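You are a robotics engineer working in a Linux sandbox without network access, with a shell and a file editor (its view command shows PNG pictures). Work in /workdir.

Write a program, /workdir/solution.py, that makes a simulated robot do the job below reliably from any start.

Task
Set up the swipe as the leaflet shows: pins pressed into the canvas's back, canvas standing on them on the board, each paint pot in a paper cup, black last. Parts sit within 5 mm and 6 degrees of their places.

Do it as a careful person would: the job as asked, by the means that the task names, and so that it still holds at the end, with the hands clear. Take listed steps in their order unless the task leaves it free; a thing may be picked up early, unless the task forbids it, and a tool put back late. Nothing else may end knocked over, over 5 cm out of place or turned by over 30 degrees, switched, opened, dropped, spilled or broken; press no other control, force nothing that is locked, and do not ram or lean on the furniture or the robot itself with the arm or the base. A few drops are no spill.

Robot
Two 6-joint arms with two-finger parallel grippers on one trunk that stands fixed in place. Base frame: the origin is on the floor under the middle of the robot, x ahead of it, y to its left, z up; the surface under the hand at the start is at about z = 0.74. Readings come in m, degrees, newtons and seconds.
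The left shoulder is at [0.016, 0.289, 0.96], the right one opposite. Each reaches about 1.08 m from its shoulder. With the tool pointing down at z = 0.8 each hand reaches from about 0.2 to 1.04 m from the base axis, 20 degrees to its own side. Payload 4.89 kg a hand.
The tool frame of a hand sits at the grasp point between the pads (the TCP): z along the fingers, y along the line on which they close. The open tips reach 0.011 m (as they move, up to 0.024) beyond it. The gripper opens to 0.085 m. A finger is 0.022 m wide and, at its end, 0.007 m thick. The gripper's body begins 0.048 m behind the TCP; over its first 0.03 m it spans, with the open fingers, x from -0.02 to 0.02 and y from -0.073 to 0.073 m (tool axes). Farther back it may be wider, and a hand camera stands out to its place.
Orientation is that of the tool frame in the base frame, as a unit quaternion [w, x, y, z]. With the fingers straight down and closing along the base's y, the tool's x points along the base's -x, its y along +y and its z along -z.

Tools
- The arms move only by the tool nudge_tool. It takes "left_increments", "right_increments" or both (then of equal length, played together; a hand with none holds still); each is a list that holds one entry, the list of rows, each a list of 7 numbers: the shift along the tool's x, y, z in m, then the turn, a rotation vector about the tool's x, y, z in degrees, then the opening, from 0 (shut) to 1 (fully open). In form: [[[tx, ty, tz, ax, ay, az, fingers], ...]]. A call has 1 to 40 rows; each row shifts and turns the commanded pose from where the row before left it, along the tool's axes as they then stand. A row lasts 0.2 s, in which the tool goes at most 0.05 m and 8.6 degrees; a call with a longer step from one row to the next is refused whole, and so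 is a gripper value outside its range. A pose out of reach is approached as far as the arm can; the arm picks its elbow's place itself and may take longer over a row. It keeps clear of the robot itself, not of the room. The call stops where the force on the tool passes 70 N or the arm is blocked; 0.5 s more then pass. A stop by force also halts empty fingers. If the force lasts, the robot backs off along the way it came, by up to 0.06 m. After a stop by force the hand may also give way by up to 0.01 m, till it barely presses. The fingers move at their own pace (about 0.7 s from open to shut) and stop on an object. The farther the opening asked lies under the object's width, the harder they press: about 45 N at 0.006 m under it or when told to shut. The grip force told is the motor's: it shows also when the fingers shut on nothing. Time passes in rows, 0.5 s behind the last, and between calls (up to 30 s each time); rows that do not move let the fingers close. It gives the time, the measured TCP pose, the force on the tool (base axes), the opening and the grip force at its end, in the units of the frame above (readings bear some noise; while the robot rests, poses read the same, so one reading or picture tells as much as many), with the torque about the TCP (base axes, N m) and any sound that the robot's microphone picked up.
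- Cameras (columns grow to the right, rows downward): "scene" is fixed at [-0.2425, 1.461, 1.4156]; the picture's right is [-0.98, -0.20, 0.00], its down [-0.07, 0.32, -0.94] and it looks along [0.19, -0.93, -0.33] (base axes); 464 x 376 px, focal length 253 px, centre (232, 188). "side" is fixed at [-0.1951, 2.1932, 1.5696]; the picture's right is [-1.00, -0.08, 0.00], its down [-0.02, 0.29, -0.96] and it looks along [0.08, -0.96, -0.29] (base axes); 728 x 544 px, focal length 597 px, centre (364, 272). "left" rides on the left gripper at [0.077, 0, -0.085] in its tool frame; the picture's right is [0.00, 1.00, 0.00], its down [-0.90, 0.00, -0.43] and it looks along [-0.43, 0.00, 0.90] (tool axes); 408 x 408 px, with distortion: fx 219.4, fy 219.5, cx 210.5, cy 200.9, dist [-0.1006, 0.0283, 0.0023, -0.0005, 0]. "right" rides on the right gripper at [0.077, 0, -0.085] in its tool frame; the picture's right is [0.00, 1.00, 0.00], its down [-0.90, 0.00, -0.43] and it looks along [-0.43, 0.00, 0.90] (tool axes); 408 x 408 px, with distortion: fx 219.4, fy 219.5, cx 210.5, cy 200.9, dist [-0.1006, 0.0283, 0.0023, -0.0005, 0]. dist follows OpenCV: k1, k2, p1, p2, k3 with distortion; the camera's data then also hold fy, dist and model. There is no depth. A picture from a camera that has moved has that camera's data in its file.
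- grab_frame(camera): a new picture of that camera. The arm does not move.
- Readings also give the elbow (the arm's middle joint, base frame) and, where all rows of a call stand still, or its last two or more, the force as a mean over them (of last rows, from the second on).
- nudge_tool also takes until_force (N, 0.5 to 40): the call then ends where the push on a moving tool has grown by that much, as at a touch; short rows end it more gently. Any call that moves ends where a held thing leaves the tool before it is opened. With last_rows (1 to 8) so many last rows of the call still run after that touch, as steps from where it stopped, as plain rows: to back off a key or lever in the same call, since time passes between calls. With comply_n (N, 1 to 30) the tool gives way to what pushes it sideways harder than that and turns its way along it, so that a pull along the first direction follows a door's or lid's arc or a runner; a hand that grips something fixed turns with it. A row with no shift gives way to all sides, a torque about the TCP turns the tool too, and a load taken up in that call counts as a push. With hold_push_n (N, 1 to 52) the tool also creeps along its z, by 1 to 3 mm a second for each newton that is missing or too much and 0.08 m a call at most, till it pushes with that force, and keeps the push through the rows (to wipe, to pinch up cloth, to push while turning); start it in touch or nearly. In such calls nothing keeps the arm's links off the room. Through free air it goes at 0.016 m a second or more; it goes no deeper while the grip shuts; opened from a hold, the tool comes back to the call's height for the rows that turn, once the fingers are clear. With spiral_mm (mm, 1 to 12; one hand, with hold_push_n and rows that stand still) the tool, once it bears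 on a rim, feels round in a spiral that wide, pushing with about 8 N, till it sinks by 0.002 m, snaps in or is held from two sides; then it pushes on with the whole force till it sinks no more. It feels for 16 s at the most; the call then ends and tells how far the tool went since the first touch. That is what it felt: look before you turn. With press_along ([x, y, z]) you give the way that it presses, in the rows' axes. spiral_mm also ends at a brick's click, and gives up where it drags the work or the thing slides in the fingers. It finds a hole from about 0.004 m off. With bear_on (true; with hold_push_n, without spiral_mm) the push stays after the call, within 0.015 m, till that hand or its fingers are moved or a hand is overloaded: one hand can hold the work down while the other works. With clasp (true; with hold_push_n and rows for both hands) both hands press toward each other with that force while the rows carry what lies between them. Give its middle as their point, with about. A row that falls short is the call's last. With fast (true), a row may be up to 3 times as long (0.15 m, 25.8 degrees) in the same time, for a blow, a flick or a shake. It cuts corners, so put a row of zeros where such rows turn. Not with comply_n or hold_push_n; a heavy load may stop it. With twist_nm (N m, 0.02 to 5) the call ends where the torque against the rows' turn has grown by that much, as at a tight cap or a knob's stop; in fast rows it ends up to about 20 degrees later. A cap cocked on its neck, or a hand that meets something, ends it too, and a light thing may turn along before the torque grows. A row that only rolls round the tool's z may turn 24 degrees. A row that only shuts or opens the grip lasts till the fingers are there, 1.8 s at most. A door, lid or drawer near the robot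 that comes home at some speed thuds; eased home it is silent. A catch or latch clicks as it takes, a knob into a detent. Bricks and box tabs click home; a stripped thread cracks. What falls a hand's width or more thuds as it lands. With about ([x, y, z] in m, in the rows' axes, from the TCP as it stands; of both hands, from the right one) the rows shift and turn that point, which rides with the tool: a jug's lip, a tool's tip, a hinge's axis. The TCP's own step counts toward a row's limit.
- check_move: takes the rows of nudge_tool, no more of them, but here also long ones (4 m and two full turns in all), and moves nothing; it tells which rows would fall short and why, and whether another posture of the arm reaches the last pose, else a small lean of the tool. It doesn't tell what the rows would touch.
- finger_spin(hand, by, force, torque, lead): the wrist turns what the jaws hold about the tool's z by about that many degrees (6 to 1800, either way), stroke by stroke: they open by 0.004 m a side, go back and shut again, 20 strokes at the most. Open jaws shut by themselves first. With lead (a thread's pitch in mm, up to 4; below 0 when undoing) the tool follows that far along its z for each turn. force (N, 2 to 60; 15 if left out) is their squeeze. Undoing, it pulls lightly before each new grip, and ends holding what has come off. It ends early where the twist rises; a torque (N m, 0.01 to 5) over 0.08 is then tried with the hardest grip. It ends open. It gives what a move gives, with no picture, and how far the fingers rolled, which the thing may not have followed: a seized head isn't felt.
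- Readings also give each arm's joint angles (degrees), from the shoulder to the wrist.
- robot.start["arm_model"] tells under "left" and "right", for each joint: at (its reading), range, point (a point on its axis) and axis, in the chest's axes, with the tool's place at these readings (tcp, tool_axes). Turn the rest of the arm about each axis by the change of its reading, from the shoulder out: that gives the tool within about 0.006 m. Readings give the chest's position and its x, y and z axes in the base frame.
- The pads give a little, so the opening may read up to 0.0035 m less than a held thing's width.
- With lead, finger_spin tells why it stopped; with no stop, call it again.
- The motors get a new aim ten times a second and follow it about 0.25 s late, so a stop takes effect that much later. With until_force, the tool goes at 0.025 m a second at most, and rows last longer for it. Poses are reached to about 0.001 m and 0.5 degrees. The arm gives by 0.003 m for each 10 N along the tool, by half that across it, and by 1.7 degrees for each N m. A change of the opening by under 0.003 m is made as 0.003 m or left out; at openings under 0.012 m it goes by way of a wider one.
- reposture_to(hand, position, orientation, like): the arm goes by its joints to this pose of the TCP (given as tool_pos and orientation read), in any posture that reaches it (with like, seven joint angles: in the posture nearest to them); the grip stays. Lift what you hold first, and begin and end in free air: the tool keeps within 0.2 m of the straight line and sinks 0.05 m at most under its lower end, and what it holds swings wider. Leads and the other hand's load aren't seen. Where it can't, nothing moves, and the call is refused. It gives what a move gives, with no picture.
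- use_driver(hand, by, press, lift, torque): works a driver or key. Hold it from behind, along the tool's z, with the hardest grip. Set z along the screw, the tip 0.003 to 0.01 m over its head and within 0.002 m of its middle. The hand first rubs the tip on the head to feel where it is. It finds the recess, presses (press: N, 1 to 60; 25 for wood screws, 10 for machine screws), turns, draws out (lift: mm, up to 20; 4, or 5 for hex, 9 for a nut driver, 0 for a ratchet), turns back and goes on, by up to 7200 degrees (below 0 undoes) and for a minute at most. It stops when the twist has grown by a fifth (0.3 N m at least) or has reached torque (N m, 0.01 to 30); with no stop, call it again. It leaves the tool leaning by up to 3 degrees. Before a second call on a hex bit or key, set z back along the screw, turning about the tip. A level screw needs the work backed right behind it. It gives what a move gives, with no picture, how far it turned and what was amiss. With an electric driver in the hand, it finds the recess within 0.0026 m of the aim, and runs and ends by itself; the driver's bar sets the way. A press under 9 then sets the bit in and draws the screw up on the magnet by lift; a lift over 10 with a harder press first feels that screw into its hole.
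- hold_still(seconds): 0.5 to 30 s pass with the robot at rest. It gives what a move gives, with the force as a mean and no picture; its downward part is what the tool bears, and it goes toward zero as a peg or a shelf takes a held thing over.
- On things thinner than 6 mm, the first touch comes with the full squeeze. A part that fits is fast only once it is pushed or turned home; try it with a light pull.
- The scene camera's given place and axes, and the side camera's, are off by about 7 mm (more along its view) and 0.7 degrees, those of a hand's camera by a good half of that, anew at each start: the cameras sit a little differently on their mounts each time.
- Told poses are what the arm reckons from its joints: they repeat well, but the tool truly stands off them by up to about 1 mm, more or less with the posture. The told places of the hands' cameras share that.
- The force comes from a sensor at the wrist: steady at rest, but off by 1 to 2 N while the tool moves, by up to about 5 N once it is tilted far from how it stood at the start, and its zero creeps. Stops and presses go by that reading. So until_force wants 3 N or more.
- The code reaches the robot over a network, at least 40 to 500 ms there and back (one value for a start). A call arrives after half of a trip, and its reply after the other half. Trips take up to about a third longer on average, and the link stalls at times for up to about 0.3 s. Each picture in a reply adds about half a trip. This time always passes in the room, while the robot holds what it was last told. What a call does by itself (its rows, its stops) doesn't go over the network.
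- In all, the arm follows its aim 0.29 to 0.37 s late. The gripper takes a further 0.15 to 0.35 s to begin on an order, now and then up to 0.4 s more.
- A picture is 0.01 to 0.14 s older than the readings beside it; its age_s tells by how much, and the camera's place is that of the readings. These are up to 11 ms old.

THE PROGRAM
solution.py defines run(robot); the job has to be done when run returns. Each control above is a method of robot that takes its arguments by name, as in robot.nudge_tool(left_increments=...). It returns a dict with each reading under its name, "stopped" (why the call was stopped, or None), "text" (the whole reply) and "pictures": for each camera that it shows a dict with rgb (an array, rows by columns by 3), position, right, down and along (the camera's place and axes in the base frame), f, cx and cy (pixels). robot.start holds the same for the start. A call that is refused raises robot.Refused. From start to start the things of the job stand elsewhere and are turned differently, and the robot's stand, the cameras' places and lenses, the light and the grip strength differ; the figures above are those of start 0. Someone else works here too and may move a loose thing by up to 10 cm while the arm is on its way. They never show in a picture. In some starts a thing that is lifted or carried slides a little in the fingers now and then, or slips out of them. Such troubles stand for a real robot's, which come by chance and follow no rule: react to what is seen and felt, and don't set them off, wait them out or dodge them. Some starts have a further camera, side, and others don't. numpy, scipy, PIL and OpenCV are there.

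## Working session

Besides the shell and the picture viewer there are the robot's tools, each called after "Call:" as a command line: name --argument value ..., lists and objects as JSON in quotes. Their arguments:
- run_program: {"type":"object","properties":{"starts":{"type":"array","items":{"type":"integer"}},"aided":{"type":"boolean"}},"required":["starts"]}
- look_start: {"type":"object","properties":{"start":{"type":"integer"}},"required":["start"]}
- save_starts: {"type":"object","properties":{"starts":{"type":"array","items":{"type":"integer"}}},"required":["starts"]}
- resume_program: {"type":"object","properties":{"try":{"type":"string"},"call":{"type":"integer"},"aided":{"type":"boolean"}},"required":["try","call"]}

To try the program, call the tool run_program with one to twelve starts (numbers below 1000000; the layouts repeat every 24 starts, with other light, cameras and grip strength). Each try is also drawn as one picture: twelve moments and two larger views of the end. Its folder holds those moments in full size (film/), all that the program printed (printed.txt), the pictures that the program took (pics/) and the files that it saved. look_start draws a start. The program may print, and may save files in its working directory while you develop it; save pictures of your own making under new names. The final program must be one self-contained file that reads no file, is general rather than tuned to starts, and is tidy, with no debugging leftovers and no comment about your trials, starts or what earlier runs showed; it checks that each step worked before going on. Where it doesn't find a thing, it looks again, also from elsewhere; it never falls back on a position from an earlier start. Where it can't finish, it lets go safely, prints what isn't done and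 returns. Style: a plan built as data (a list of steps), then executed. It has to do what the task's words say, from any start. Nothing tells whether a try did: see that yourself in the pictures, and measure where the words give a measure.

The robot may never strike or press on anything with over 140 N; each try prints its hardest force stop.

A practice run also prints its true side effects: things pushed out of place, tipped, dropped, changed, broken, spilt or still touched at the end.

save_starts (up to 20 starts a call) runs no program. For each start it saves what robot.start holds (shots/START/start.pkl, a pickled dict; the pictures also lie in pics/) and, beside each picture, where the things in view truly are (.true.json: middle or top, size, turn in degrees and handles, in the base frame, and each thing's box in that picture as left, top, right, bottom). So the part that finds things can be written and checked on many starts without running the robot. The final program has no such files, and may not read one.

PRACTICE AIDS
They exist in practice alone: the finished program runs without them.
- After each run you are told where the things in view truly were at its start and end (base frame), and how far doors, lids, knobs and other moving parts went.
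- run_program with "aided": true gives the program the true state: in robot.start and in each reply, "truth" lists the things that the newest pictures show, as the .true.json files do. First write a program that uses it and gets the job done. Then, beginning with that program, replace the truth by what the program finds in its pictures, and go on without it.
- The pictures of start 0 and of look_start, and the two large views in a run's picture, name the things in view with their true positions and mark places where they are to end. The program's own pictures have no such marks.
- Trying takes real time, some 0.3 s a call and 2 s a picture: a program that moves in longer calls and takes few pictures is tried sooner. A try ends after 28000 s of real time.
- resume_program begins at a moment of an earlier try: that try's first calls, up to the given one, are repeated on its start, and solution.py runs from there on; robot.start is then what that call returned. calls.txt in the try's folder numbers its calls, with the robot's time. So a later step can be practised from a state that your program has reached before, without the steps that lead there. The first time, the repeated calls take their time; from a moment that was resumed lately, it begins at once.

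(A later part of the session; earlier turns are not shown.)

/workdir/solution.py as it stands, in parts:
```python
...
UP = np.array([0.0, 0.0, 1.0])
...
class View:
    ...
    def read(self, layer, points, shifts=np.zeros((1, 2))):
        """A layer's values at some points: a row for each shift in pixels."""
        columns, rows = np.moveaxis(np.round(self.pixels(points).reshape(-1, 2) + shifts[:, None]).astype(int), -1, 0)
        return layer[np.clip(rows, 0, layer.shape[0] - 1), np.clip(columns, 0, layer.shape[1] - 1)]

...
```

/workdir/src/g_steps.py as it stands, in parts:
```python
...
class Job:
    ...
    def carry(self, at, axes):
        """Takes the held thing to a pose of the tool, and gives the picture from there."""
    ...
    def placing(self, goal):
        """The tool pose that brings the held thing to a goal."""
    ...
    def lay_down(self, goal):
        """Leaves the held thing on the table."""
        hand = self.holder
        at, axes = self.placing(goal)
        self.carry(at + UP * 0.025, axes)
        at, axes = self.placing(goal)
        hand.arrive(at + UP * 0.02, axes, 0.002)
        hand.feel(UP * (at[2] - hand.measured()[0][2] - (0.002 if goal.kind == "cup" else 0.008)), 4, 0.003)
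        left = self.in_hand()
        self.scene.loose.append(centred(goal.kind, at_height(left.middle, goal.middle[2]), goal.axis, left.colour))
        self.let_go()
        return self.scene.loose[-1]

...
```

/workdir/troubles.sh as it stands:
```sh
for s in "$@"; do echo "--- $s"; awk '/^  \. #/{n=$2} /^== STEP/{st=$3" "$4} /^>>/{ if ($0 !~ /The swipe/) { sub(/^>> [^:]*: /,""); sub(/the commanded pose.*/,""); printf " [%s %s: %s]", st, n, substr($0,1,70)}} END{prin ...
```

Call:
run_program --starts '[109,110,111,112,113,114,115,116,117,118,119,120]' --aided true

```text
start 109: the program ran to its end; ended at 1028 s after 359 calls; force stops 0; side effects: none; picture: runs/048_start109/film.png
truly, at the start (base frame, m): narrow canvas middle [0.825, 0.108, 0.751], turned 2.0 degrees; small paper cup middle [0.726, -0.377, 0.768], turned 23.0 degrees; green paint pot middle [1.045, -0.383, 0.778], turned -14.0 degrees; small paper cup middle [0.71, -0.474, 0.768], turned -4.0 degrees; magenta paint pot middle [0.98, -0.578, 0.778], turned 65.0 degrees; small paper cup middle [0.787, -0.562, 0.768], turned 12.0 degrees; teal paint pot middle [0.93, -0.396, 0.778], turned 0.0 degrees; small paper cup middle [0.833, -0.37, 0.768], turned 2.0 degrees; violet paint pot middle [0.761, -0.649, 0.778], turned 5.0 degrees; small paper cup middle [0.823, -0.447, 0.768], turned 3.0 degrees; black paint pot middle [0.982, -0.476, 0.778], turned 93.0 degrees; blue push pin middle [0.72, 0.343, 0.752], turned 114.0 degrees; blue push pin middle [0.975, 0.341, 0.752], turned 138.0 degrees; blue push pin middle [1.0, 0.275, 0.752], turned 90.0 degrees; blue push pin middle [0.82, 0.208, 0.752], turned 77.0 degrees; pouring board middle [0.846, -0.14, 0.757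], turned -90.0 degrees
truly, at the end (base frame, m): narrow canvas middle [0.802, -0.139, 0.794], turned 90.0 degrees; small paper cup middle [0.914, -0.208, 0.779], turned 111.0 degrees; green paint pot middle [0.916, -0.005, 0.795], turned 16.0 degrees; small paper cup middle [0.915, -0.276, 0.779], turned -71.0 degrees; magenta paint pot middle [0.916, -0.072, 0.795], turned 125.0 degrees; small paper cup middle [0.916, -0.005, 0.779], turned 102.0 degrees; teal paint pot middle [0.915, -0.14, 0.795], turned 79.0 degrees; small paper cup middle [0.916, -0.14, 0.779], turned 121.0 degrees; violet paint pot middle [0.914, -0.208, 0.795], turned 95.0 degrees; small paper cup middle [0.915, -0.072, 0.779], turned 30.0 degrees; black paint pot middle [0.914, -0.276, 0.795], turned 153.0 degrees
The swipe is set up.

start 110: the program ran to its end; ended at 950 s after 356 calls; force stops 0; side effects: none; picture: runs/048_start110/film.png
truly, at the start (base frame, m): narrow canvas middle [0.783, 0.32, 0.751], turned 2.0 degrees; small paper cup middle [0.684, -0.198, 0.768], turned -3.0 degrees; green paint pot middle [0.961, -0.177, 0.778], turned 14.0 degrees; small paper cup middle [0.646, -0.281, 0.768], turned 8.0 degrees; magenta paint pot middle [0.936, -0.321, 0.778], turned 25.0 degrees; small paper cup middle [0.658, -0.395, 0.768], turned 21.0 degrees; teal paint pot middle [0.979, -0.029, 0.778], turned -47.0 degrees; small paper cup middle [0.784, -0.166, 0.768], turned 10.0 degrees; violet paint pot middle [0.816, -0.38, 0.778], turned -72.0 degrees; small paper cup middle [0.758, -0.278, 0.768], turned 2.0 degrees; black paint pot middle [0.869, -0.2, 0.778], turned 14.0 degrees; blue push pin middle [0.631, 0.125, 0.752], turned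 157.0 degrees; blue push pin middle [0.82, 0.405, 0.752], turned -141.0 degrees; blue push pin middle [0.883, 0.573, 0.752], turned 70.0 degrees; blue push pin middle [0.888, 0.458, 0.757], turned -37.0 degrees
truly, at the end (base frame, m): narrow canvas middle [0.753, 0.06, 0.794], turned 90.0 degrees; small paper cup middle [0.866, 0.059, 0.779], turned -123.0 degrees; green paint pot middle [0.865, 0.195, 0.795], turned 3.0 degrees; small paper cup middle [0.865, 0.127, 0.779], turned -142.0 degrees; magenta paint pot middle [0.865, 0.127, 0.795], turned 95.0 degrees; small paper cup middle [0.865, 0.196, 0.779], turned -98.0 degrees; teal paint pot middle [0.866, 0.059, 0.795], turned -7.0 degrees; small paper cup middle [0.865, -0.076, 0.779], turned 40.0 degrees; violet paint pot middle [0.865, -0.008, 0.795], turned -2.0 degrees; small paper cup middle [0.865, -0.009, 0.779], turned 71.0 degrees; black paint pot middle [0.865, -0.077, 0.795], turned 64.0 degrees; blue push pin middle [0.716, 0.199, 0.774], turned -83.0 degrees; blue push pin middle [0.79, 0.199, 0.774], turned -101.0 degrees; blue push pin middle [0.715, -0.078, 0.774], turned 170.0 degrees; blue push pin middle [0.789, -0.078, 0.774], turned 148.0 degrees; pin block middle [0.785, 0.455, 0.75], turned -89.0 degrees
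The swipe is set up.

start 111: the program ran to its end; ended at 856 s after 340 calls; force stops 0; side effects: none; picture: runs/048_start111/film.png
truly, at the start (base frame, m): narrow canvas middle [0.846, 0.169, 0.751], turned -1.0 degrees; small paper cup middle [0.744, -0.337, 0.768], turned 5.0 degrees; green paint pot middle [1.023, -0.157, 0.778], turned -127.0 degrees; small paper cup middle [0.711, -0.426, 0.768], turned 15.0 degrees; magenta paint pot middle [1.065, -0.347, 0.778], turned -120.0 degrees; small paper cup middle [0.752, -0.544, 0.768], turned -27.0 degrees; teal paint pot middle [0.912, -0.324, 0.778], turned 0.0 degrees; small paper cup middle [0.833, -0.323, 0.768], turned 14.0 degrees; violet paint pot middle [0.849, -0.585, 0.778], turned -95.0 degrees; small paper cup middle [0.827, -0.433, 0.768], turned -16.0 degrees; black paint pot middle [0.952, -0.404, 0.778], turned 13.0 degrees; blue push pin middle [0.965, 0.288, 0.752], turned 109.0 degrees; blue push pin middle [0.688, 0.416, 0.752], turned 140.0 degrees; blue push pin middle [1.05, 0.038, 0.752], turned -7.0 degrees; blue push pin middle [1.02, -0.05, 0.752], turned -146.0 degrees
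truly, at the end (base frame, m): narrow canvas middle [0.802, -0.09, 0.794], turned 90.0 degrees; small paper cup middle [0.914, -0.022, 0.779], turned -154.0 degrees; green paint pot middle [0.915, 0.046, 0.795], turned -117.0 degrees; small paper cup middle [0.915, -0.158, 0.779], turned -95.0 degrees; magenta paint pot middle [0.915, -0.022, 0.795], turned -71.0 degrees; small paper cup middle [0.914, -0.09, 0.779], turned -97.0 degrees; teal paint pot middle [0.914, -0.089, 0.795], turned 100.0 degrees; small paper cup middle [0.915, -0.225, 0.779], turned 44.0 degrees; violet paint pot middle [0.915, -0.157, 0.795], turned -25.0 degrees; small paper cup middle [0.915, 0.046, 0.779], turned -16.0 degrees; black paint pot middle [0.916, -0.225, 0.795], turned 72.0 degrees; blue push pin middle [0.765, 0.048, 0.774], turned -68.0 degrees; blue push pin middle [0.765, -0.229, 0.774], turned -179.0 degrees; blue push pin middle [0.839, -0.229, 0.774], turned -126.0 degrees
The swipe is set up.

start 112: the program ran to its end; ended at 896 s after 334 calls; force stops 0; side effects: none; picture: runs/048_start112/film.png
truly, at the start (base frame, m): narrow canvas middle [0.836, 0.288, 0.751], turned 5.0 degrees; small paper cup middle [0.693, -0.246, 0.768], turned -4.0 degrees; green paint pot middle [1.066, -0.198, 0.778], turned 7.0 degrees; small paper cup middle [0.705, -0.324, 0.768], turned 9.0 degrees; magenta paint pot middle [1.037, -0.288, 0.778], turned 72.0 degrees; small paper cup middle [0.725, -0.451, 0.768], turned 15.0 degrees; teal paint pot middle [0.942, -0.216, 0.778], turned -7.0 degrees; small paper cup middle [0.844, -0.229, 0.768], turned 5.0 degrees; violet paint pot middle [0.844, -0.431, 0.778], turned 151.0 degrees; small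 paper cup middle [0.834, -0.304, 0.768], turned -9.0 degrees; black paint pot middle [0.932, -0.369, 0.778], turned 5.0 degrees; blue push pin middle [0.687, 0.045, 0.752], turned 165.0 degrees; blue push pin middle [0.716, 0.422, 0.752], turned 135.0 degrees; blue push pin middle [0.825, 0.482, 0.752], turned 81.0 degrees; blue push pin middle [0.972, 0.474, 0.752], turned -109.0 degrees; pin block middle [0.847, 0.4, 0.75], turned -90.0 degrees
truly, at the end (base frame, m): narrow canvas middle [0.802, 0.01, 0.794], turned 90.0 degrees; small paper cup middle [0.916, 0.01, 0.779], turned -64.0 degrees; green paint pot middle [0.915, 0.146, 0.795], turned 27.0 degrees; small paper cup middle [0.915, -0.127, 0.779], turned 74.0 degrees; magenta paint pot middle [0.915, 0.077, 0.795], turned 133.0 degrees; small paper cup middle [0.915, -0.058, 0.779], turned -116.0 degrees; teal paint pot middle [0.916, 0.009, 0.795], turned 83.0 degrees; small paper cup middle [0.916, 0.146, 0.779], turned -7.0 degrees; violet paint pot middle [0.916, -0.058, 0.795], turned -139.0 degrees; small paper cup middle [0.915, 0.078, 0.779], turned 100.0 degrees; black paint pot middle [0.915, -0.127, 0.795], turned 65.0 degrees; blue push pin middle [0.764, 0.148, 0.774], turned -95.0 degrees; blue push pin middle [0.765, -0.129, 0.774], turned -99.0 degrees; blue push pin middle [0.839, -0.128, 0.774], turned -136.0 degrees
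The swipe is set up.

start 113: the program ran to its end; ended at 1019 s after 377 calls; force stops 0; side effects: none; picture: runs/048_start113/film.png
truly, at the start (base frame, m): narrow canvas middle [0.793, 0.322, 0.751], turned 7.0 degrees; small paper cup middle [0.643, -0.173, 0.768], turned -2.0 degrees; green paint pot middle [0.946, -0.189, 0.778], turned -152.0 degrees; small paper cup middle [0.666, -0.278, 0.768], turned -11.0 degrees; magenta paint pot middle [1.112, -0.276, 0.778], turned -163.0 degrees; small paper cup middle [0.705, -0.364, 0.768], turned -24.0 degrees; teal paint pot middle [0.849, -0.203, 0.778], turned 0.0 degrees; small paper cup middle [0.74, -0.179, 0.768], turned -18.0 degrees; violet paint pot middle [0.801, -0.376, 0.778], turned -160.0 degrees; small paper cup middle [0.747, -0.263, 0.768], turned -2.0 degrees; black paint pot middle [0.863, -0.284, 0.778], turned 0.0 degrees; blue push pin middle [0.97, 0.46, 0.752], turned 140.0 degrees; blue push pin middle [0.903, 0.433, 0.752], turned 21.0 degrees; blue push pin middle [0.893, 0.522, 0.752], turned 54.0 degrees
truly, at the end (base frame, m): narrow canvas middle [0.753, 0.061, 0.794], turned 90.0 degrees; small paper cup middle [0.864, 0.196, 0.779], turned -150.0 degrees; green paint pot middle [0.863, 0.196, 0.795], turned -92.0 degrees; small paper cup middle [0.864, 0.128, 0.779], turned -111.0 degrees; magenta paint pot middle [0.864, 0.128, 0.795], turned -113.0 degrees; small paper cup middle [0.865, -0.075, 0.779], turned -104.0 degrees; teal paint pot middle [0.865, 0.061, 0.795], turned 121.0 degrees; small paper cup middle [0.865, -0.008, 0.779], turned 31.0 degrees; violet paint pot middle [0.865, -0.008, 0.795], turned -91.0 degrees; small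 paper cup middle [0.866, 0.061, 0.779], turned 108.0 degrees; black paint pot middle [0.865, -0.075, 0.795], turned 50.0 degrees; blue push pin middle [0.79, -0.078, 0.774], turned -126.0 degrees; blue push pin middle [0.716, -0.078, 0.774], turned -129.0 degrees; pin block middle [0.797, 0.45, 0.75], turned -90.0 degrees
The swipe is set up.

start 114: the program ran to its end; ended at 972 s after 343 calls; force stops 0; side effects: none; picture: runs/048_start114/film.png
truly, at the start (base frame, m): narrow canvas middle [0.872, 0.206, 0.751], turned -2.0 degrees; small paper cup middle [0.701, -0.299, 0.768], turned -19.0 degrees; green paint pot middle [1.0, -0.296, 0.778], turned 81.0 degrees; small paper cup middle [0.717, -0.379, 0.768], turned 2.0 degrees; magenta paint pot middle [1.126, -0.409, 0.778], turned -26.0 degrees; small paper cup middle [0.73, -0.503, 0.768], turned 1.0 degrees; teal paint pot middle [0.91, -0.274, 0.778], turned -3.0 degrees; small paper cup middle [0.786, -0.264, 0.768], turned 3.0 degrees; violet paint pot middle [0.847, -0.534, 0.778], turned -139.0 degrees; small paper cup middle [0.796, -0.384, 0.768], turned 9.0 degrees; black paint pot middle [0.905, -0.357, 0.778], turned -5.0 degrees; blue push pin middle [0.696, 0.397, 0.752], turned 157.0 degrees; blue push pin middle [0.919, 0.401, 0.752], turned 40.0 degrees; blue push pin middle [0.858, 0.304, 0.752], turned 42.0 degrees; blue push pin middle [1.068, 0.301, 0.752], turned 53.0 degrees; pin block middle [0.847, 0.35, 0.75], turned -90.0 degrees
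truly, at the end (base frame, m): narrow canvas middle [0.801, -0.038, 0.794], turned 90.0 degrees; small paper cup middle [0.915, -0.108, 0.779], turned -138.0 degrees; green paint pot middle [0.915, 0.095, 0.795], turned 170.0 degrees; small paper cup middle [0.915, 0.027, 0.779], turned -78.0 degrees; magenta paint pot middle [0.915, 0.027, 0.795], turned 33.0 degrees; small paper cup middle [0.915, 0.095, 0.779], turned -75.0 degrees; teal paint pot middle [0.916, -0.041, 0.795], turned -3.0 degrees; small paper cup middle [0.915, -0.176, 0.779], turned -57.0 degrees; violet paint pot middle [0.915, -0.108, 0.795], turned -79.0 degrees; small paper cup middle [0.916, -0.041, 0.779], turned 90.0 degrees; black paint pot middle [0.916, -0.176, 0.795], turned 54.0 degrees; blue push pin middle [0.763, 0.1, 0.774], turned -65.0 degrees; blue push pin middle [0.764, -0.177, 0.774], turned -150.0 degrees; blue push pin middle [0.838, -0.177, 0.774], turned -93.0 degrees; blue push pin middle [0.837, 0.1, 0.774], turned -97.0 degrees
The swipe is set up.

start 115: the program ran to its end; ended at 902 s after 348 calls; force stops 0; side effects: none; picture: runs/048_start115/film.png
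truly, at the start (base frame, m): narrow canvas middle [0.862, 0.259, 0.751], turned -1.0 degrees; small paper cup middle [0.71, -0.232, 0.768], turned -22.0 degrees; green paint pot middle [1.039, -0.165, 0.778], turned 26.0 degrees; small paper cup middle [0.738, -0.34, 0.768], turned 2.0 degrees; magenta paint pot middle [1.015, -0.275, 0.778], turned 83.0 degrees; small paper cup middle [0.807, -0.449, 0.768], turned -1.0 degrees; teal paint pot middle [0.901, -0.221, 0.778], turned 3.0 degrees; small paper cup middle [0.815, -0.232, 0.768], turned -20.0 degrees; violet paint pot middle [1.012, -0.413, 0.778], turned -87.0 degrees; small paper cup middle [0.826, -0.332, 0.768], turned -14.0 degrees; black paint pot middle [0.917, -0.359, 0.778], turned 25.0 degrees; blue push pin middle [0.706, 0.139, 0.752], turned 93.0 degrees; blue push pin middle [0.728, 0.398, 0.752], turned 73.0 degrees; blue push pin middle [1.011, 0.422, 0.752], turned 77.0 degrees; blue push pin middle [0.926, 0.386, 0.77], turned -17.0 degrees; pin block middle [0.861, 0.406, 0.75], turned -107.0 degrees
truly, at the end (base frame, m): narrow canvas middle [0.802, 0.01, 0.794], turned 90.0 degrees; small paper cup middle [0.914, 0.01, 0.779], turned -131.0 degrees; green paint pot middle [0.914, 0.147, 0.795], turned 45.0 degrees; small paper cup middle [0.914, 0.077, 0.779], turned -99.0 degrees; magenta paint pot middle [0.914, 0.078, 0.795], turned 102.0 degrees; small paper cup middle [0.914, -0.126, 0.779], turned 71.0 degrees; teal paint pot middle [0.914, 0.01, 0.795], turned 23.0 degrees; small paper cup middle [0.914, 0.147, 0.779], turned -21.0 degrees; violet paint pot middle [0.915, -0.057, 0.795], turned -26.0 degrees; small paper cup middle [0.915, -0.058, 0.779], turned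 35.0 degrees; black paint pot middle [0.914, -0.126, 0.795], turned 85.0 degrees; blue push pin middle [0.839, -0.129, 0.774], turned -72.0 degrees; blue push pin middle [0.765, 0.148, 0.774], turned -73.0 degrees; blue push pin middle [0.765, -0.129, 0.774], turned -100.0 degrees; blue push pin middle [0.839, 0.148, 0.774], turned 110.0 degrees
The swipe is set up.

start 116: the program ran to its end; ended at 853 s after 336 calls; force stops 0; side effects: none; picture: runs/048_start116/film.png
truly, at the start (base frame, m): narrow canvas middle [0.843, 0.265, 0.751], turned 0.0 degrees; small paper cup middle [0.718, -0.22, 0.768], turned 13.0 degrees; green paint pot middle [1.008, -0.157, 0.778], turned 15.0 degrees; small paper cup middle [0.728, -0.323, 0.768], turned 27.0 degrees; magenta paint pot middle [0.928, -0.439, 0.778], turned 133.0 degrees; small paper cup middle [0.821, -0.422, 0.768], turned -17.0 degrees; teal paint pot middle [0.965, -0.246, 0.778], turned 7.0 degrees; small paper cup middle [0.845, -0.249, 0.768], turned -3.0 degrees; violet paint pot middle [0.738, -0.489, 0.778], turned -96.0 degrees; small paper cup middle [0.82, -0.334, 0.768], turned 16.0 degrees; black paint pot middle [0.958, -0.348, 0.778], turned 3.0 degrees; blue push pin middle [0.755, 0.495, 0.752], turned -147.0 degrees; blue push pin middle [1.078, 0.267, 0.752], turned 85.0 degrees; blue push pin middle [1.074, 0.389, 0.752], turned 171.0 degrees
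truly, at the end (base frame, m): narrow canvas middle [0.802, 0.01, 0.794], turned 90.0 degrees; small paper cup middle [0.916, 0.011, 0.779], turned -137.0 degrees; green paint pot middle [0.915, 0.146, 0.795], turned 25.0 degrees; small paper cup middle [0.916, 0.078, 0.779], turned -65.0 degrees; magenta paint pot middle [0.916, 0.078, 0.795], turned 163.0 degrees; small paper cup middle [0.916, 0.145, 0.779], turned 112.0 degrees; teal paint pot middle [0.915, 0.011, 0.795], turned 17.0 degrees; small paper cup middle [0.914, -0.057, 0.779], turned 17.0 degrees; violet paint pot middle [0.915, -0.057, 0.795], turned -176.0 degrees; small paper cup middle [0.915, -0.127, 0.779], turned 69.0 degrees; black paint pot middle [0.915, -0.127, 0.795], turned 63.0 degrees; blue push pin middle [0.764, -0.129, 0.774], turned 44.0 degrees; blue push pin middle [0.838, -0.129, 0.774], turned 10.0 degrees
The swipe is set up.

start 117: the program ran to its end; ended at 1058 s after 371 calls; force stops 0; side effects: none; picture: runs/048_start117/film.png
truly, at the start (base frame, m): narrow canvas middle [0.784, 0.27, 0.751], turned 1.0 degrees; small paper cup middle [0.679, -0.243, 0.768], turned 13.0 degrees; green paint pot middle [0.957, -0.244, 0.778], turned 85.0 degrees; small paper cup middle [0.665, -0.322, 0.768], turned 7.0 degrees; magenta paint pot middle [1.031, -0.373, 0.778], turned 122.0 degrees; small paper cup middle [0.821, -0.448, 0.768], turned -1.0 degrees; teal paint pot middle [0.865, -0.236, 0.778], turned -130.0 degrees; small paper cup middle [0.77, -0.227, 0.768], turned 16.0 degrees; violet paint pot middle [0.907, -0.502, 0.778], turned -180.0 degrees; small paper cup middle [0.768, -0.313, 0.768], turned 15.0 degrees; black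 paint pot middle [0.854, -0.353, 0.778], turned -20.0 degrees; blue push pin middle [0.729, 0.49, 0.752], turned 167.0 degrees; blue push pin middle [0.63, 0.096, 0.752], turned 130.0 degrees; blue push pin middle [0.843, 0.351, 0.752], turned -116.0 degrees; blue push pin middle [0.893, 0.51, 0.752], turned 157.0 degrees; pouring board middle [0.796, 0.01, 0.757], turned -90.0 degrees
truly, at the end (base frame, m): narrow canvas middle [0.752, 0.01, 0.794], turned 90.0 degrees; small paper cup middle [0.864, -0.058, 0.779], turned -19.0 degrees; green paint pot middle [0.864, 0.145, 0.795], turned 105.0 degrees; small paper cup middle [0.864, -0.127, 0.779], turned -66.0 degrees; magenta paint pot middle [0.865, 0.076, 0.795], turned 145.0 degrees; small paper cup middle [0.865, 0.01, 0.779], turned 40.0 degrees; teal paint pot middle [0.865, 0.01, 0.795], turned -90.0 degrees; small paper cup middle [0.864, 0.146, 0.779], turned 6.0 degrees; violet paint pot middle [0.864, -0.058, 0.795], turned -110.0 degrees; small paper cup middle [0.865, 0.077, 0.779], turned 93.0 degrees; black paint pot middle [0.864, -0.128, 0.795], turned -57.0 degrees; blue push pin middle [0.715, -0.128, 0.774], turned -70.0 degrees; blue push pin middle [0.789, -0.128, 0.774], turned 169.0 degrees; pin block middle [0.797, 0.4, 0.75], turned -90.0 degrees
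The swipe is set up.

start 118: the program ran to its end; ended at 990 s after 387 calls; force stops 0; side effects: none; picture: runs/048_start118/film.png
truly, at the start (base frame, m): narrow canvas middle [0.832, 0.236, 0.751], turned -6.0 degrees; small paper cup middle [0.674, -0.269, 0.768], turned 28.0 degrees; green paint pot middle [0.96, -0.277, 0.778], turned 28.0 degrees; small paper cup middle [0.659, -0.387, 0.768], turned 2.0 degrees; magenta paint pot middle [1.092, -0.376, 0.778], turned 21.0 degrees; small paper cup middle [0.722, -0.466, 0.768], turned -4.0 degrees; teal paint pot middle [0.854, -0.297, 0.778], turned -170.0 degrees; small paper cup middle [0.769, -0.269, 0.768], turned -15.0 degrees; violet paint pot middle [0.7, -0.55, 0.778], turned 64.0 degrees; small paper cup middle [0.769, -0.365, 0.768], turned -19.0 degrees; black paint pot middle [0.866, -0.39, 0.778], turned -21.0 degrees; blue push pin middle [0.637, 0.024, 0.752], turned -143.0 degrees; blue push pin middle [0.91, 0.421, 0.757], turned 28.0 degrees; blue push pin middle [0.952, 0.019, 0.752], turned 171.0 degrees; blue push pin middle [0.979, 0.127, 0.752], turned 144.0 degrees; pouring board middle [0.796, -0.04, 0.757], turned -90.0 degrees
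truly, at the end (base frame, m): narrow canvas middle [0.752, -0.04, 0.794], turned 90.0 degrees; small paper cup middle [0.866, 0.096, 0.779], turned 29.0 degrees; green paint pot middle [0.866, 0.096, 0.795], turned 48.0 degrees; small paper cup middle [0.866, -0.108, 0.779], turned -88.0 degrees; magenta paint pot middle [0.865, 0.027, 0.795], turned 81.0 degrees; small paper cup middle [0.865, -0.04, 0.779], turned 17.0 degrees; teal paint pot middle [0.865, -0.04, 0.795], turned -170.0 degrees; small paper cup middle [0.865, 0.027, 0.779], turned -85.0 degrees; violet paint pot middle [0.866, -0.108, 0.795], turned -6.0 degrees; small paper cup middle [0.866, -0.177, 0.779], turned -174.0 degrees; black paint pot middle [0.866, -0.176, 0.795], turned 39.0 degrees; blue push pin middle [0.715, -0.179, 0.774], turned -68.0 degrees; blue push pin middle [0.789, -0.178, 0.774], turned -101.0 degrees
The swipe is set up.

start 119: the program ran to its end; ended at 941 s after 358 calls; force stops 0; side effects: none; picture: runs/048_start119/film.png
truly, at the start (base frame, m): narrow canvas middle [0.794, 0.219, 0.751], turned 3.0 degrees; small paper cup middle [0.649, -0.271, 0.768], turned -96.0 degrees; green paint pot middle [0.952, -0.289, 0.778], turned -80.0 degrees; small paper cup middle [0.673, -0.365, 0.768], turned 17.0 degrees; magenta paint pot middle [0.957, -0.455, 0.778], turned -92.0 degrees; small paper cup middle [0.709, -0.475, 0.768], turned 8.0 degrees; teal paint pot middle [0.865, -0.267, 0.778], turned 4.0 degrees; small paper cup middle [0.73, -0.28, 0.768], turned -89.0 degrees; violet paint pot middle [0.819, -0.498, 0.778], turned -6.0 degrees; small paper cup middle [0.766, -0.375, 0.768], turned 15.0 degrees; black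 paint pot middle [0.864, -0.402, 0.778], turned -6.0 degrees; blue push pin middle [0.846, 0.347, 0.77], turned -107.0 degrees; blue push pin middle [0.662, 0.381, 0.752], turned 89.0 degrees; blue push pin middle [0.968, 0.334, 0.752], turned 116.0 degrees; blue push pin middle [0.888, 0.389, 0.752], turned 114.0 degrees
truly, at the end (base frame, m): narrow canvas middle [0.752, -0.04, 0.794], turned 90.0 degrees; small paper cup middle [0.865, -0.175, 0.779], turned -161.0 degrees; green paint pot middle [0.864, 0.096, 0.795], turned -60.0 degrees; small paper cup middle [0.865, -0.04, 0.779], turned -63.0 degrees; magenta paint pot middle [0.865, 0.028, 0.795], turned -33.0 degrees; small paper cup middle [0.865, 0.028, 0.779], turned -91.0 degrees; teal paint pot middle [0.865, -0.04, 0.795], turned 14.0 degrees; small paper cup middle [0.864, 0.096, 0.779], turned -80.0 degrees; violet paint pot middle [0.865, -0.108, 0.795], turned 54.0 degrees; small paper cup middle [0.865, -0.108, 0.779], turned 85.0 degrees; black paint pot middle [0.865, -0.175, 0.795], turned 54.0 degrees; blue push pin middle [0.716, 0.099, 0.774], turned 157.0 degrees; blue push pin middle [0.715, -0.178, 0.774], turned -88.0 degrees; blue push pin middle [0.79, 0.098, 0.774], turned -121.0 degrees; blue push pin middle [0.789, -0.179, 0.774], turned -74.0 degrees
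The swipe is set up.

start 120: the program ran to its end; ended at 777 s after 324 calls; force stops 0; side effects: none; picture: runs/048_start120/film.png
truly, at the start (base frame, m): narrow canvas middle [0.791, 0.125, 0.751], turned 2.0 degrees; small paper cup middle [0.671, -0.373, 0.768], turned 30.0 degrees; green paint pot middle [0.867, -0.389, 0.778], turned 8.0 degrees; small paper cup middle [0.668, -0.463, 0.768], turned -8.0 degrees; magenta paint pot middle [1.085, -0.479, 0.778], turned 164.0 degrees; small paper cup middle [0.65, -0.586, 0.768], turned -18.0 degrees; teal paint pot middle [0.987, -0.301, 0.778], turned 106.0 degrees; small paper cup middle [0.774, -0.378, 0.768], turned 24.0 degrees; violet paint pot middle [0.794, -0.622, 0.778], turned -32.0 degrees; small paper cup middle [0.806, -0.474, 0.768], turned -16.0 degrees; black paint pot middle [0.914, -0.474, 0.778], turned -4.0 degrees; blue push pin middle [0.769, 0.328, 0.752], turned 136.0 degrees; blue push pin middle [0.663, 0.333, 0.752], turned 69.0 degrees; blue push pin middle [0.951, 0.306, 0.752], turned 69.0 degrees; blue push pin middle [0.979, 0.052, 0.752], turned -167.0 degrees; pin block middle [0.797, 0.25, 0.75], turned -90.0 degrees
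truly, at the end (base frame, m): narrow canvas middle [0.752, -0.139, 0.794], turned 90.0 degrees; small paper cup middle [0.865, -0.209, 0.779], turned 71.0 degrees; green paint pot middle [0.865, -0.005, 0.795], turned 8.0 degrees; small paper cup middle [0.865, -0.141, 0.779], turned -7.0 degrees; magenta paint pot middle [0.865, -0.073, 0.795], turned -136.0 degrees; small paper cup middle [0.865, -0.073, 0.779], turned -87.0 degrees; teal paint pot middle [0.866, -0.141, 0.795], turned 156.0 degrees; small paper cup middle [0.864, -0.277, 0.779], turned 54.0 degrees; violet paint pot middle [0.865, -0.209, 0.795], turned -83.0 degrees; small paper cup middle [0.866, -0.005, 0.779], turned -16.0 degrees; black paint pot middle [0.864, -0.276, 0.795], turned 56.0 degrees; blue push pin middle [0.714, -0.001, 0.774], turned -84.0 degrees; blue push pin middle [0.788, 0.0, 0.774], turned -70.0 degrees; blue push pin middle [0.715, -0.278, 0.774], turned 61.0 degrees; blue push pin middle [0.789, -0.277, 0.774], turned -121.0 degrees
The swipe is set up.
```

```bash
cd /workdir; sh troubles.sh $(ls runs | grep ^048) | cut -c1-170
```

```text
--- 048_start109
 [cup 2 #199: the cup is no longer where it was]
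--- 048_start110
 [pin 4 #106: there is no room to put the pin down] [cup 5 #250: the cup has slipped out]
--- 048_start111

--- 048_start112
 [cup 4 #210: the cup is no longer where it was]
--- 048_start113
 [pin 3 #106: the pin doesn't go in] [pin 4 #155: the pin has slid in the fingers]
--- 048_start114

--- 048_start115

--- 048_start116
 [cup 4 #211: the cup has slipped out]
--- 048_start117
 [cup 3 #186: the cup has slipped out] [cup 3 #200: the cup has slipped out] [magenta pot #274: the pot has slipped out] [black pot #344: the pot has slipped out]
--- 048_start118
 [pin 3 #75: there is no room to put the pin down] [cup 3 #219: the cup is no longer where it was] [cup 5 #263: the cup has slipped out] [cup 5 #276: the cup has slipped 
--- 048_start119
 [cup 2 #199: the cup has slipped out]
--- 048_start120
```

View /workdir/runs/048_start118/film.png

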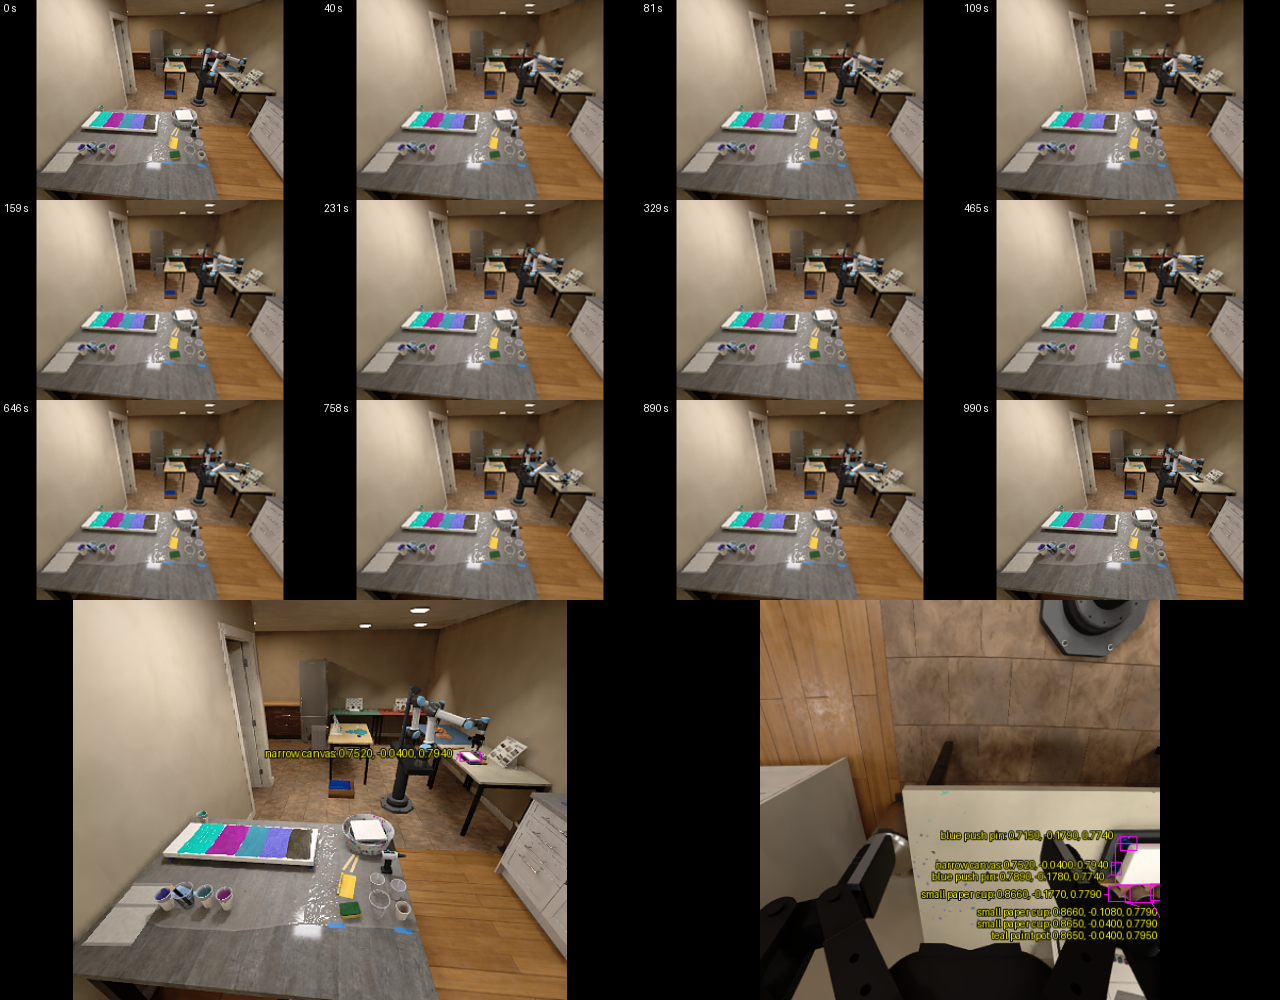

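```bash
cd /workdir && for r in 048_start110 048_start118; do echo == $r; grep -B16 -A22 "no room to put" runs/$r/log.txt | cut -c1-170 | grep -v "look v"; done; echo == 113; grep -B18 -A4 "doesn't go in" runs/048_start113/log.txt | cut -c1-200 | grep -v "look v"
```

```text
== 048_start110
== STEP pin 4 pressed into the canvas #97 real 286 cpu 16
  . #98 283.4 l [0.9221 0.4584 0.8828] e[ 0.5  0.4 -0.3] F[ 0.1 -0.5  0.7] g0.0852 0.0 
   plan pin  [0.9088 0.4581 0.7493] [-0.9367  0.0051  0.3502] 0.8
      None (5.7, 'left', (0,), 5, array([0.9343, 0.5529, 0.7502]), array([ 0.4934, -0.8654,  0.0872]))
  . #100 288.2 l [0.9075 0.4583 0.8053] e[ 0.6  0.2 -0.9] F[ 0.2 -0.1  0.5] g0.038 0.2 
   hover pin [-0.1451 -0.011   0.    ] 0.145671257315727 0.73 0.66
  . #102 290.1 l [0.9065 0.4571 0.8066] e[ 0.4 -0.8 -0.5] F[0.1 0.3 0.1] g0.038 0.0 
  . #103 291.5 l [0.9074 0.4583 0.8065] e[ 1.1 -0.6 -0.2] F[-0.3 -0.2  0.2] g0.038 0.0 
  . #104 294.6 l [0.9073 0.4585 0.7658] e[ 1.  -0.4 -0.5] F[-0.2 -0.2  0.5] g0.038 0.0 
  . #105 297.0 l [0.9074 0.4585 0.7659] e[ 1.1 -0.4 -0.4] F[0.  0.  0.4] g0.0196 25.3 
  . #106 303.9 l [0.9378 0.5481 0.7895] e[ 1.   0.3 -1.3] F[ 0.5  0.4 -0.1] g0.0196 24.8 
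   TRUTH pin prior-true [-0.9 -0.7  0.4] tilt 95 95 seen-true [-0.9 -0.7  0.4] 95
   tight False [ 0.0223  0.3098 -0.5194] 1 1.0 0.92 0.0196 24.8
>> pin 4 pressed into the canvas: there is no room to put the pin down
   TRUTH pin prior-true [-0.7 -0.2  0.3] tilt 94 95 seen-true [-0.7 -0.2  0.3] 94
   tight False [ 0.0942  0.0654 -0.4019] 0 1.0 0.92 0.0196 24.8
  . #109 307.3 l [0.9428 0.5397 0.839 ] e[ 0.9  0.  -1. ] F[ 0.5  0.3 -0.8] g0.0196 25.9 
   TRUTH pin prior-true [-0.2  0.2  0.5] tilt 93 95 seen-true [-0.2  0.2  0.5] 93
   tight False [ 0.0453  0.0058 -0.1423] 0 1.0 0.94 0.0196 25.9
  . #111 311.8 l [0.9426 0.54   0.766 ] e[ 0.7  0.3 26. ] F[0.3 0.2 0.7] g0.0196 25.2 stopped in row 17 (left hand): the force on the to
  . #112 313.3 l [0.9426 0.54   0.766 ] e[0. 0. 0.] F[ 0.1 -0.1  0.3] g0.0304 0.0 
  . #113 315.4 l [0.9422 0.5404 0.8053] e[-0.4  0.4 -0.7] F[ 0.6  0.1 -0.9] g0.0304 0.0 
  . #114 317.3 l [0.9434 0.5402 0.8456] e[ 0.8  0.2 -0.4] F[ 0.4  0.5 -0.8] g0.0304 0.2 
  . #115 325.6 l [0.7912 0.2994 0.9704] e[1.3 0.5 0.3] F[0.  0.3 0.1] g0.0852 0.0 
   holes [0.7842 0.3195 2.1242] ['pin', 'empty', 'pin', 'pin'] [(array([0.9324, 0.3256]), 0.31)]
== STEP pin 4 pressed into the canvas #116 real 330 cpu 19
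  . #117 330.7 l [0.9256 0.5382 0.9895] e[ 0.7  0.9 -0.4] F[-0.4 -0.3  0.3] g0.0852 0.1 
  . #119 334.6 l [0.9644 0.5306 0.8851] e[ 0.6  0.7 -0.3] F[-0.1 -0.1  0.8] g0.0852 0.1 
   plan pin  [0.9397 0.5447 0.7502] [ 0.4833 -0.8711  0.0872] 0.9
      ('left', 0.038, 3.7, 50) None
  . #121 341.6 l [0.9368 0.5512 0.8049] e[ 0.6  0.1 -0.4] F[-1.2 -1.4  1.3] g0.0384 0.0 
== 048_start118
   holes [ 0.8337  0.2357 -5.8597] ['empty', 'empty', 'pin', 'pin'] [(array([0.9862, 0.1483]), 0.73), (array([0.9286, 0.4286]), 0.78)]
== STEP pin 3 pressed into the canvas #67 real 203 cpu 14
  . #68 192.6 l [0.9416 0.4229 0.8825] e[-0.7 -0.4 -0.6] F[ 0.2 -0.6 -0.3] g0.0853 0.0 
   plan pin  [0.9288 0.4284 0.7493] [-0.8669 -0.3547  0.3502] 0.81
      None (4.7, 'left', (0,), 5, array([0.6541, 0.4455, 0.7502]), array([-0.922 , -0.3773,  0.0872]))
  . #70 197.3 l [0.9263 0.4273 0.805 ] e[-0.7 -0.4 -1.2] F[-0.2  0.  -0.2] g0.038 0.0 
   hover pin [ 0.3352 -0.0949  0.    ] 0.1813290412804001 0.71 0.56
  . #72 198.9 l [0.9273 0.4274 0.8065] e[-0.7 -0.6 -0.9] F[ 0.1  0.  -0.1] g0.038 0.0 
  . #73 201.8 l [0.9272 0.4276 0.7663] e[-0.8 -0.4 -0.8] F[0.5 0.1 0.4] g0.038 0.1 
  . #74 203.8 l [0.9272 0.4275 0.7664] e[-0.8 -0.5 -0.7] F[ 0.2 -0.1  0.4] g0.0204 20.4 
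  . #75 209.0 l [0.647  0.4417 0.7904] e[-1.  -1.3 -0.7] F[-0.3 -0.1  0.2] g0.02 20.2 
   TRUTH pin prior-true [-0.6 -0.3  0.6] tilt 95 94 seen-true [-0.6 -0.3  0.6] 95
   tight False [-0.013   0.2358 -0.5793] 1 1.0 0.94 0.02 20.2
>> pin 3 pressed into the canvas: there is no room to put the pin down
   TRUTH pin prior-true [-0.5  0.1  0.4] tilt 94 94 seen-true [-0.5  0.1  0.4] 94
   tight False [ 0.0603  0.0263 -0.4138] 1 1.0 0.94 0.02 20.2
  . #78 211.9 l [0.6392 0.438  0.8392] e[-0.8 -1.7 -0.8] F[0.  0.2 0. ] g0.02 20.0 
   TRUTH pin prior-true [-0.6  0.4  0.5] tilt 94 94 seen-true [-0.6  0.4  0.5] 94
   tight False [ 0.0421 -0.0674 -0.0989] 0 1.0 0.97 0.02 20.0
  . #80 216.3 l [0.6395 0.438  0.766 ] e[-0.5 -1.7 26. ] F[0.1 0.1 0.4] g0.02 20.2 stopped in row 17 (left hand): the force on the to
  . #81 218.0 l [0.6395 0.438  0.766 ] e[0. 0. 0.] F[-0.3  0.1 -0.1] g0.0308 0.2 
  . #82 219.9 l [0.639  0.4382 0.8057] e[-0.5  0.2 -0.3] F[-0.2  0.2  0.4] g0.0308 0.0 
  . #83 221.7 l [0.6391 0.4381 0.8454] e[-0.4  0.1 -0.6] F[ 0.3  0.  -0.4] g0.0308 0.1 
  . #84 226.2 l [0.8384 0.2161 0.9703] e[-0.8  0.9  0.2] F[ 0.1 -0.2 -0.2] g0.0853 0.1 
   holes [ 0.8335  0.2361 -5.8685] ['empty', 'empty', 'pin', 'pin'] [(array([0.9862, 0.1486]), 0.73)]
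== STEP pin 3 pressed into the canvas #85 real 243 cpu 16
  . #86 230.9 l [0.6395 0.4405 0.9904] e[-0.8  0.8 -0.1] F[ 0.   0.  -0.3] g0.0853 0.1 
  . #88 235.1 l [0.6268 0.4262 1.0677] e[-0.9  1.1 -0.4] F[-0.8  0.5 -0.3] g0.0853 0.0 
  . #90 239.6 l [0.7487 0.1309 1.0668] e[-0.8  0.9 -0.4] F[-0.2  0.2  0.2] g0.0853 0.2 
  . #92 243.8 l [0.7684 0.3607 1.0671] e[-1.1  0.7 -0.1] F[ 0.  -0.1  0.4] g0.0853 0.1 
== 113
      ('left', 0.038, 3.4, 50) None
  . #95 260.0 l [0.919  0.5484 0.8049] e[-0.   0.  -0.4] F[-1.4  0.9 -4.7] g0.0381 0.1 
   hover pin [0.7767 0.56   0.    ] 0.8421919247676541 0.95 0.79
  . #97 262.0 l [0.9191 0.5492 0.805 ] e[-0.8  0.2 -0.7] F[-1.9  0.5 -4.3] g0.0381 0.0 
  . #98 264.9 l [0.9198 0.5494 0.7665] e[-0.1  0.4  0.5] F[-1.2 -0.3 -2.5] g0.0381 0.1 
  . #99 267.5 l [0.9197 0.5497 0.7672] e[-0.2  0.7  1.2] F[-2.6  0.8 -0.8] g0.0196 37.7 
  . #100 273.9 l [0.6666 0.2509 0.8232] e[-0.4 -0.1 -1. ] F[1.6 0.8 2.3] g0.0196 38.3 
   TRUTH pin prior-true [-2.6  0.9  4. ] tilt 0 2 seen-true [-2.6  0.9  4. ] 0
   tight False [ 0.6911 -0.4233  0.8951] 2 0.58 0.7 0.0196 38.3
   hole [0.6591 0.2683 0.762 ] [0.6597 0.267  0.793 ]
  . #102 275.9 l [0.6652 0.2532 0.8162] e[-0.1  0.6 -1.1] F[1.2 0.  2.4] g0.0196 37.6 
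  . #103 277.4 l [0.665  0.252  0.8161] e[-0.  -0.  -1.3] F[1.5 0.7 2.5] g0.0196 37.7 
  . #104 278.9 l [0.665  0.252  0.8161] e[ 0.1 -0.6 -1.5] F[1.4 0.8 2.6] g0.0196 37.8 
  . #105 296.8 l [0.6628 0.2476 0.8081] e[-2.1 -5.  -9.5] F[3.3 0.4 8.9] g0.0196 37.6  the left tool went since the first touch: [-0.0025, -0.0041, -0.0031]
   pressed False [-2.1175 -4.9659 -5.1992] 296.8 None
  . #106 298.9 l [0.6623 0.2477 0.8234] e[-0.5  0.1 -1.9] F[1.8 0.  1.5] g0.0196 37.7 
>> pin 3 pressed into the canvas: the pin doesn't go in
   TRUTH pin prior-true [-4.8  0.  10.2] tilt 2 18 seen-true [-4.8  0.  10.2] 2
   tight True [0. 0. 0.] 0 0.58 1.0 0.0196 37.7
  . #108 306.6 l [0.6562 0.5553 0.793 ] e[-0.3 -0.2 -3.4] F[ 0.4 -1.9  1. ] g0.0196 37.6 
```

```bash
cd /workdir && python - <<'EOF'
p='src/g_steps.py'; s=open(p).read()
old='''        self.carry(at + UP * 0.025, axes)
        at, axes = self.placing(goal)
'''
assert s.count(old)==1
s=s.replace(old,'''        self.carry(at + UP * 0.025, axes)
        with suppress(Trouble):
            at, axes = self.placing(goal)
''')
open(p,'w').write(s)
EOF
python final.py; wc -l solution.py; grep -n "truth\|note(\|trace(\|checkpoint\|pickle\|open(\|start [0-9]\|TODO\|debug" solution.py; grep -n "#" solution.py | cut -c1-190; sed -n 1,30p solution.py; awk 'length>150' solution.py | wc -l
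```

```text
unused attr pale 381
unused attr warm 382
unused attr red 383
2073 lines; longest 151
2073 solution.py
1861:        return at, max((tipped @ rot(axis, 180) for axis in "xy"), key=lambda flipped: np.trace(flipped.T @ like))
16:# ---------------------------------------------------------------- the kit (metres; heights are in the base frame)
25:# The board's frame lies amid its four spots; x runs along it and y points to the rack.
33:# Outlines as distances from the top and radii; a pin's needle goes on from its body to the full length.
39:# The height of the middle and the slope of the axis of a thing that lies on its side, and of a pin whose needle rests on an edge.
47:# The heights of the things' tops in their places, and how far they must be lifted to pass over the others.
63:# ---------------------------------------------------------------- geometry
149:# ---------------------------------------------------------------- arms
367:# ---------------------------------------------------------------- pictures
476:# Round features: the image they show in, a radius that is light, radii that are darker, the contrast that counts fully.
677:# ---------------------------------------------------------------- finding things in a picture
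970:# ---------------------------------------------------------------- what is known of the table
1157:# ---------------------------------------------------------------- choosing grasps
1174:# Ways to hold a thing by its top, by its kind and by whether it lies on its side.
1183:# Ways to take a fallen thing that is out of reach or hemmed in, good only for laying it down elsewhere.
1195:# Ways to take a standing pot at full stretch, good only for standing it nearer.
1198:# The leans for taking a pin so that it can be pressed in, by whether it lies on its side.
1343:# ---------------------------------------------------------------- the work
1346:# Where the cameras search: points of the table, with the hand's yaw and lean.
1368:    # ------------------------------------------------------------ getting about
1448:    # ------------------------------------------------------------ getting ready
1495:    # ------------------------------------------------------------ small things
1650:    # ------------------------------------------------------------ pins
1751:    # ------------------------------------------------------------ canvas
1932:    # ------------------------------------------------------------ cups and pots
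1976:    # ------------------------------------------------------------ at the end, and after a trouble
2032:# ---------------------------------------------------------------- the plan
"""Sets up a paint swipe: pins into the canvas, canvas onto the board, cups into the rack, pots into the cups."""
import copy
import itertools
from collections import Counter
from contextlib import contextmanager, suppress
from dataclasses import dataclass, replace
from functools import cached_property, partial

import cv2
import numpy as np
from scipy.ndimage import gaussian_filter, gaussian_filter1d
from scipy.optimize import least_squares
from scipy.spatial.distance import cdist
from scipy.spatial.transform import Rotation

# ---------------------------------------------------------------- the kit (metres; heights are in the base frame)

TABLE = 0.74

CANVAS_HALF, CANVAS_THICK, CANVAS_BAR = np.array([0.1525, 0.051]), 0.022, 0.03
CANVAS_BOX, CANVAS_BACK = np.append(CANVAS_HALF, CANVAS_THICK / 2), TABLE + CANVAS_THICK
CORNERS = np.array([[-1, -1], [-1, 1], [1, -1], [1, 1]])
HOLES = CORNERS * [0.1385, 0.037]

# The board's frame lies amid its four spots; x runs along it and y points to the rack.
WELLS = np.array([[0.068 * k, 0.114] for k in range(-2, 3)])
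SPOT_RADIUS, WELL_RADIUS = 0.012, 0.0237
SPOT_FLOOR, BOARD_TOP, WELL_EDGE, RACK_TOP, WELL_FLOOR = TABLE + np.array([0.0135, 0.016, 0.032, 0.034, 0.012])
LEAFLET_ORDER = ("green", "magenta", "teal", "violet", "black")

1
```

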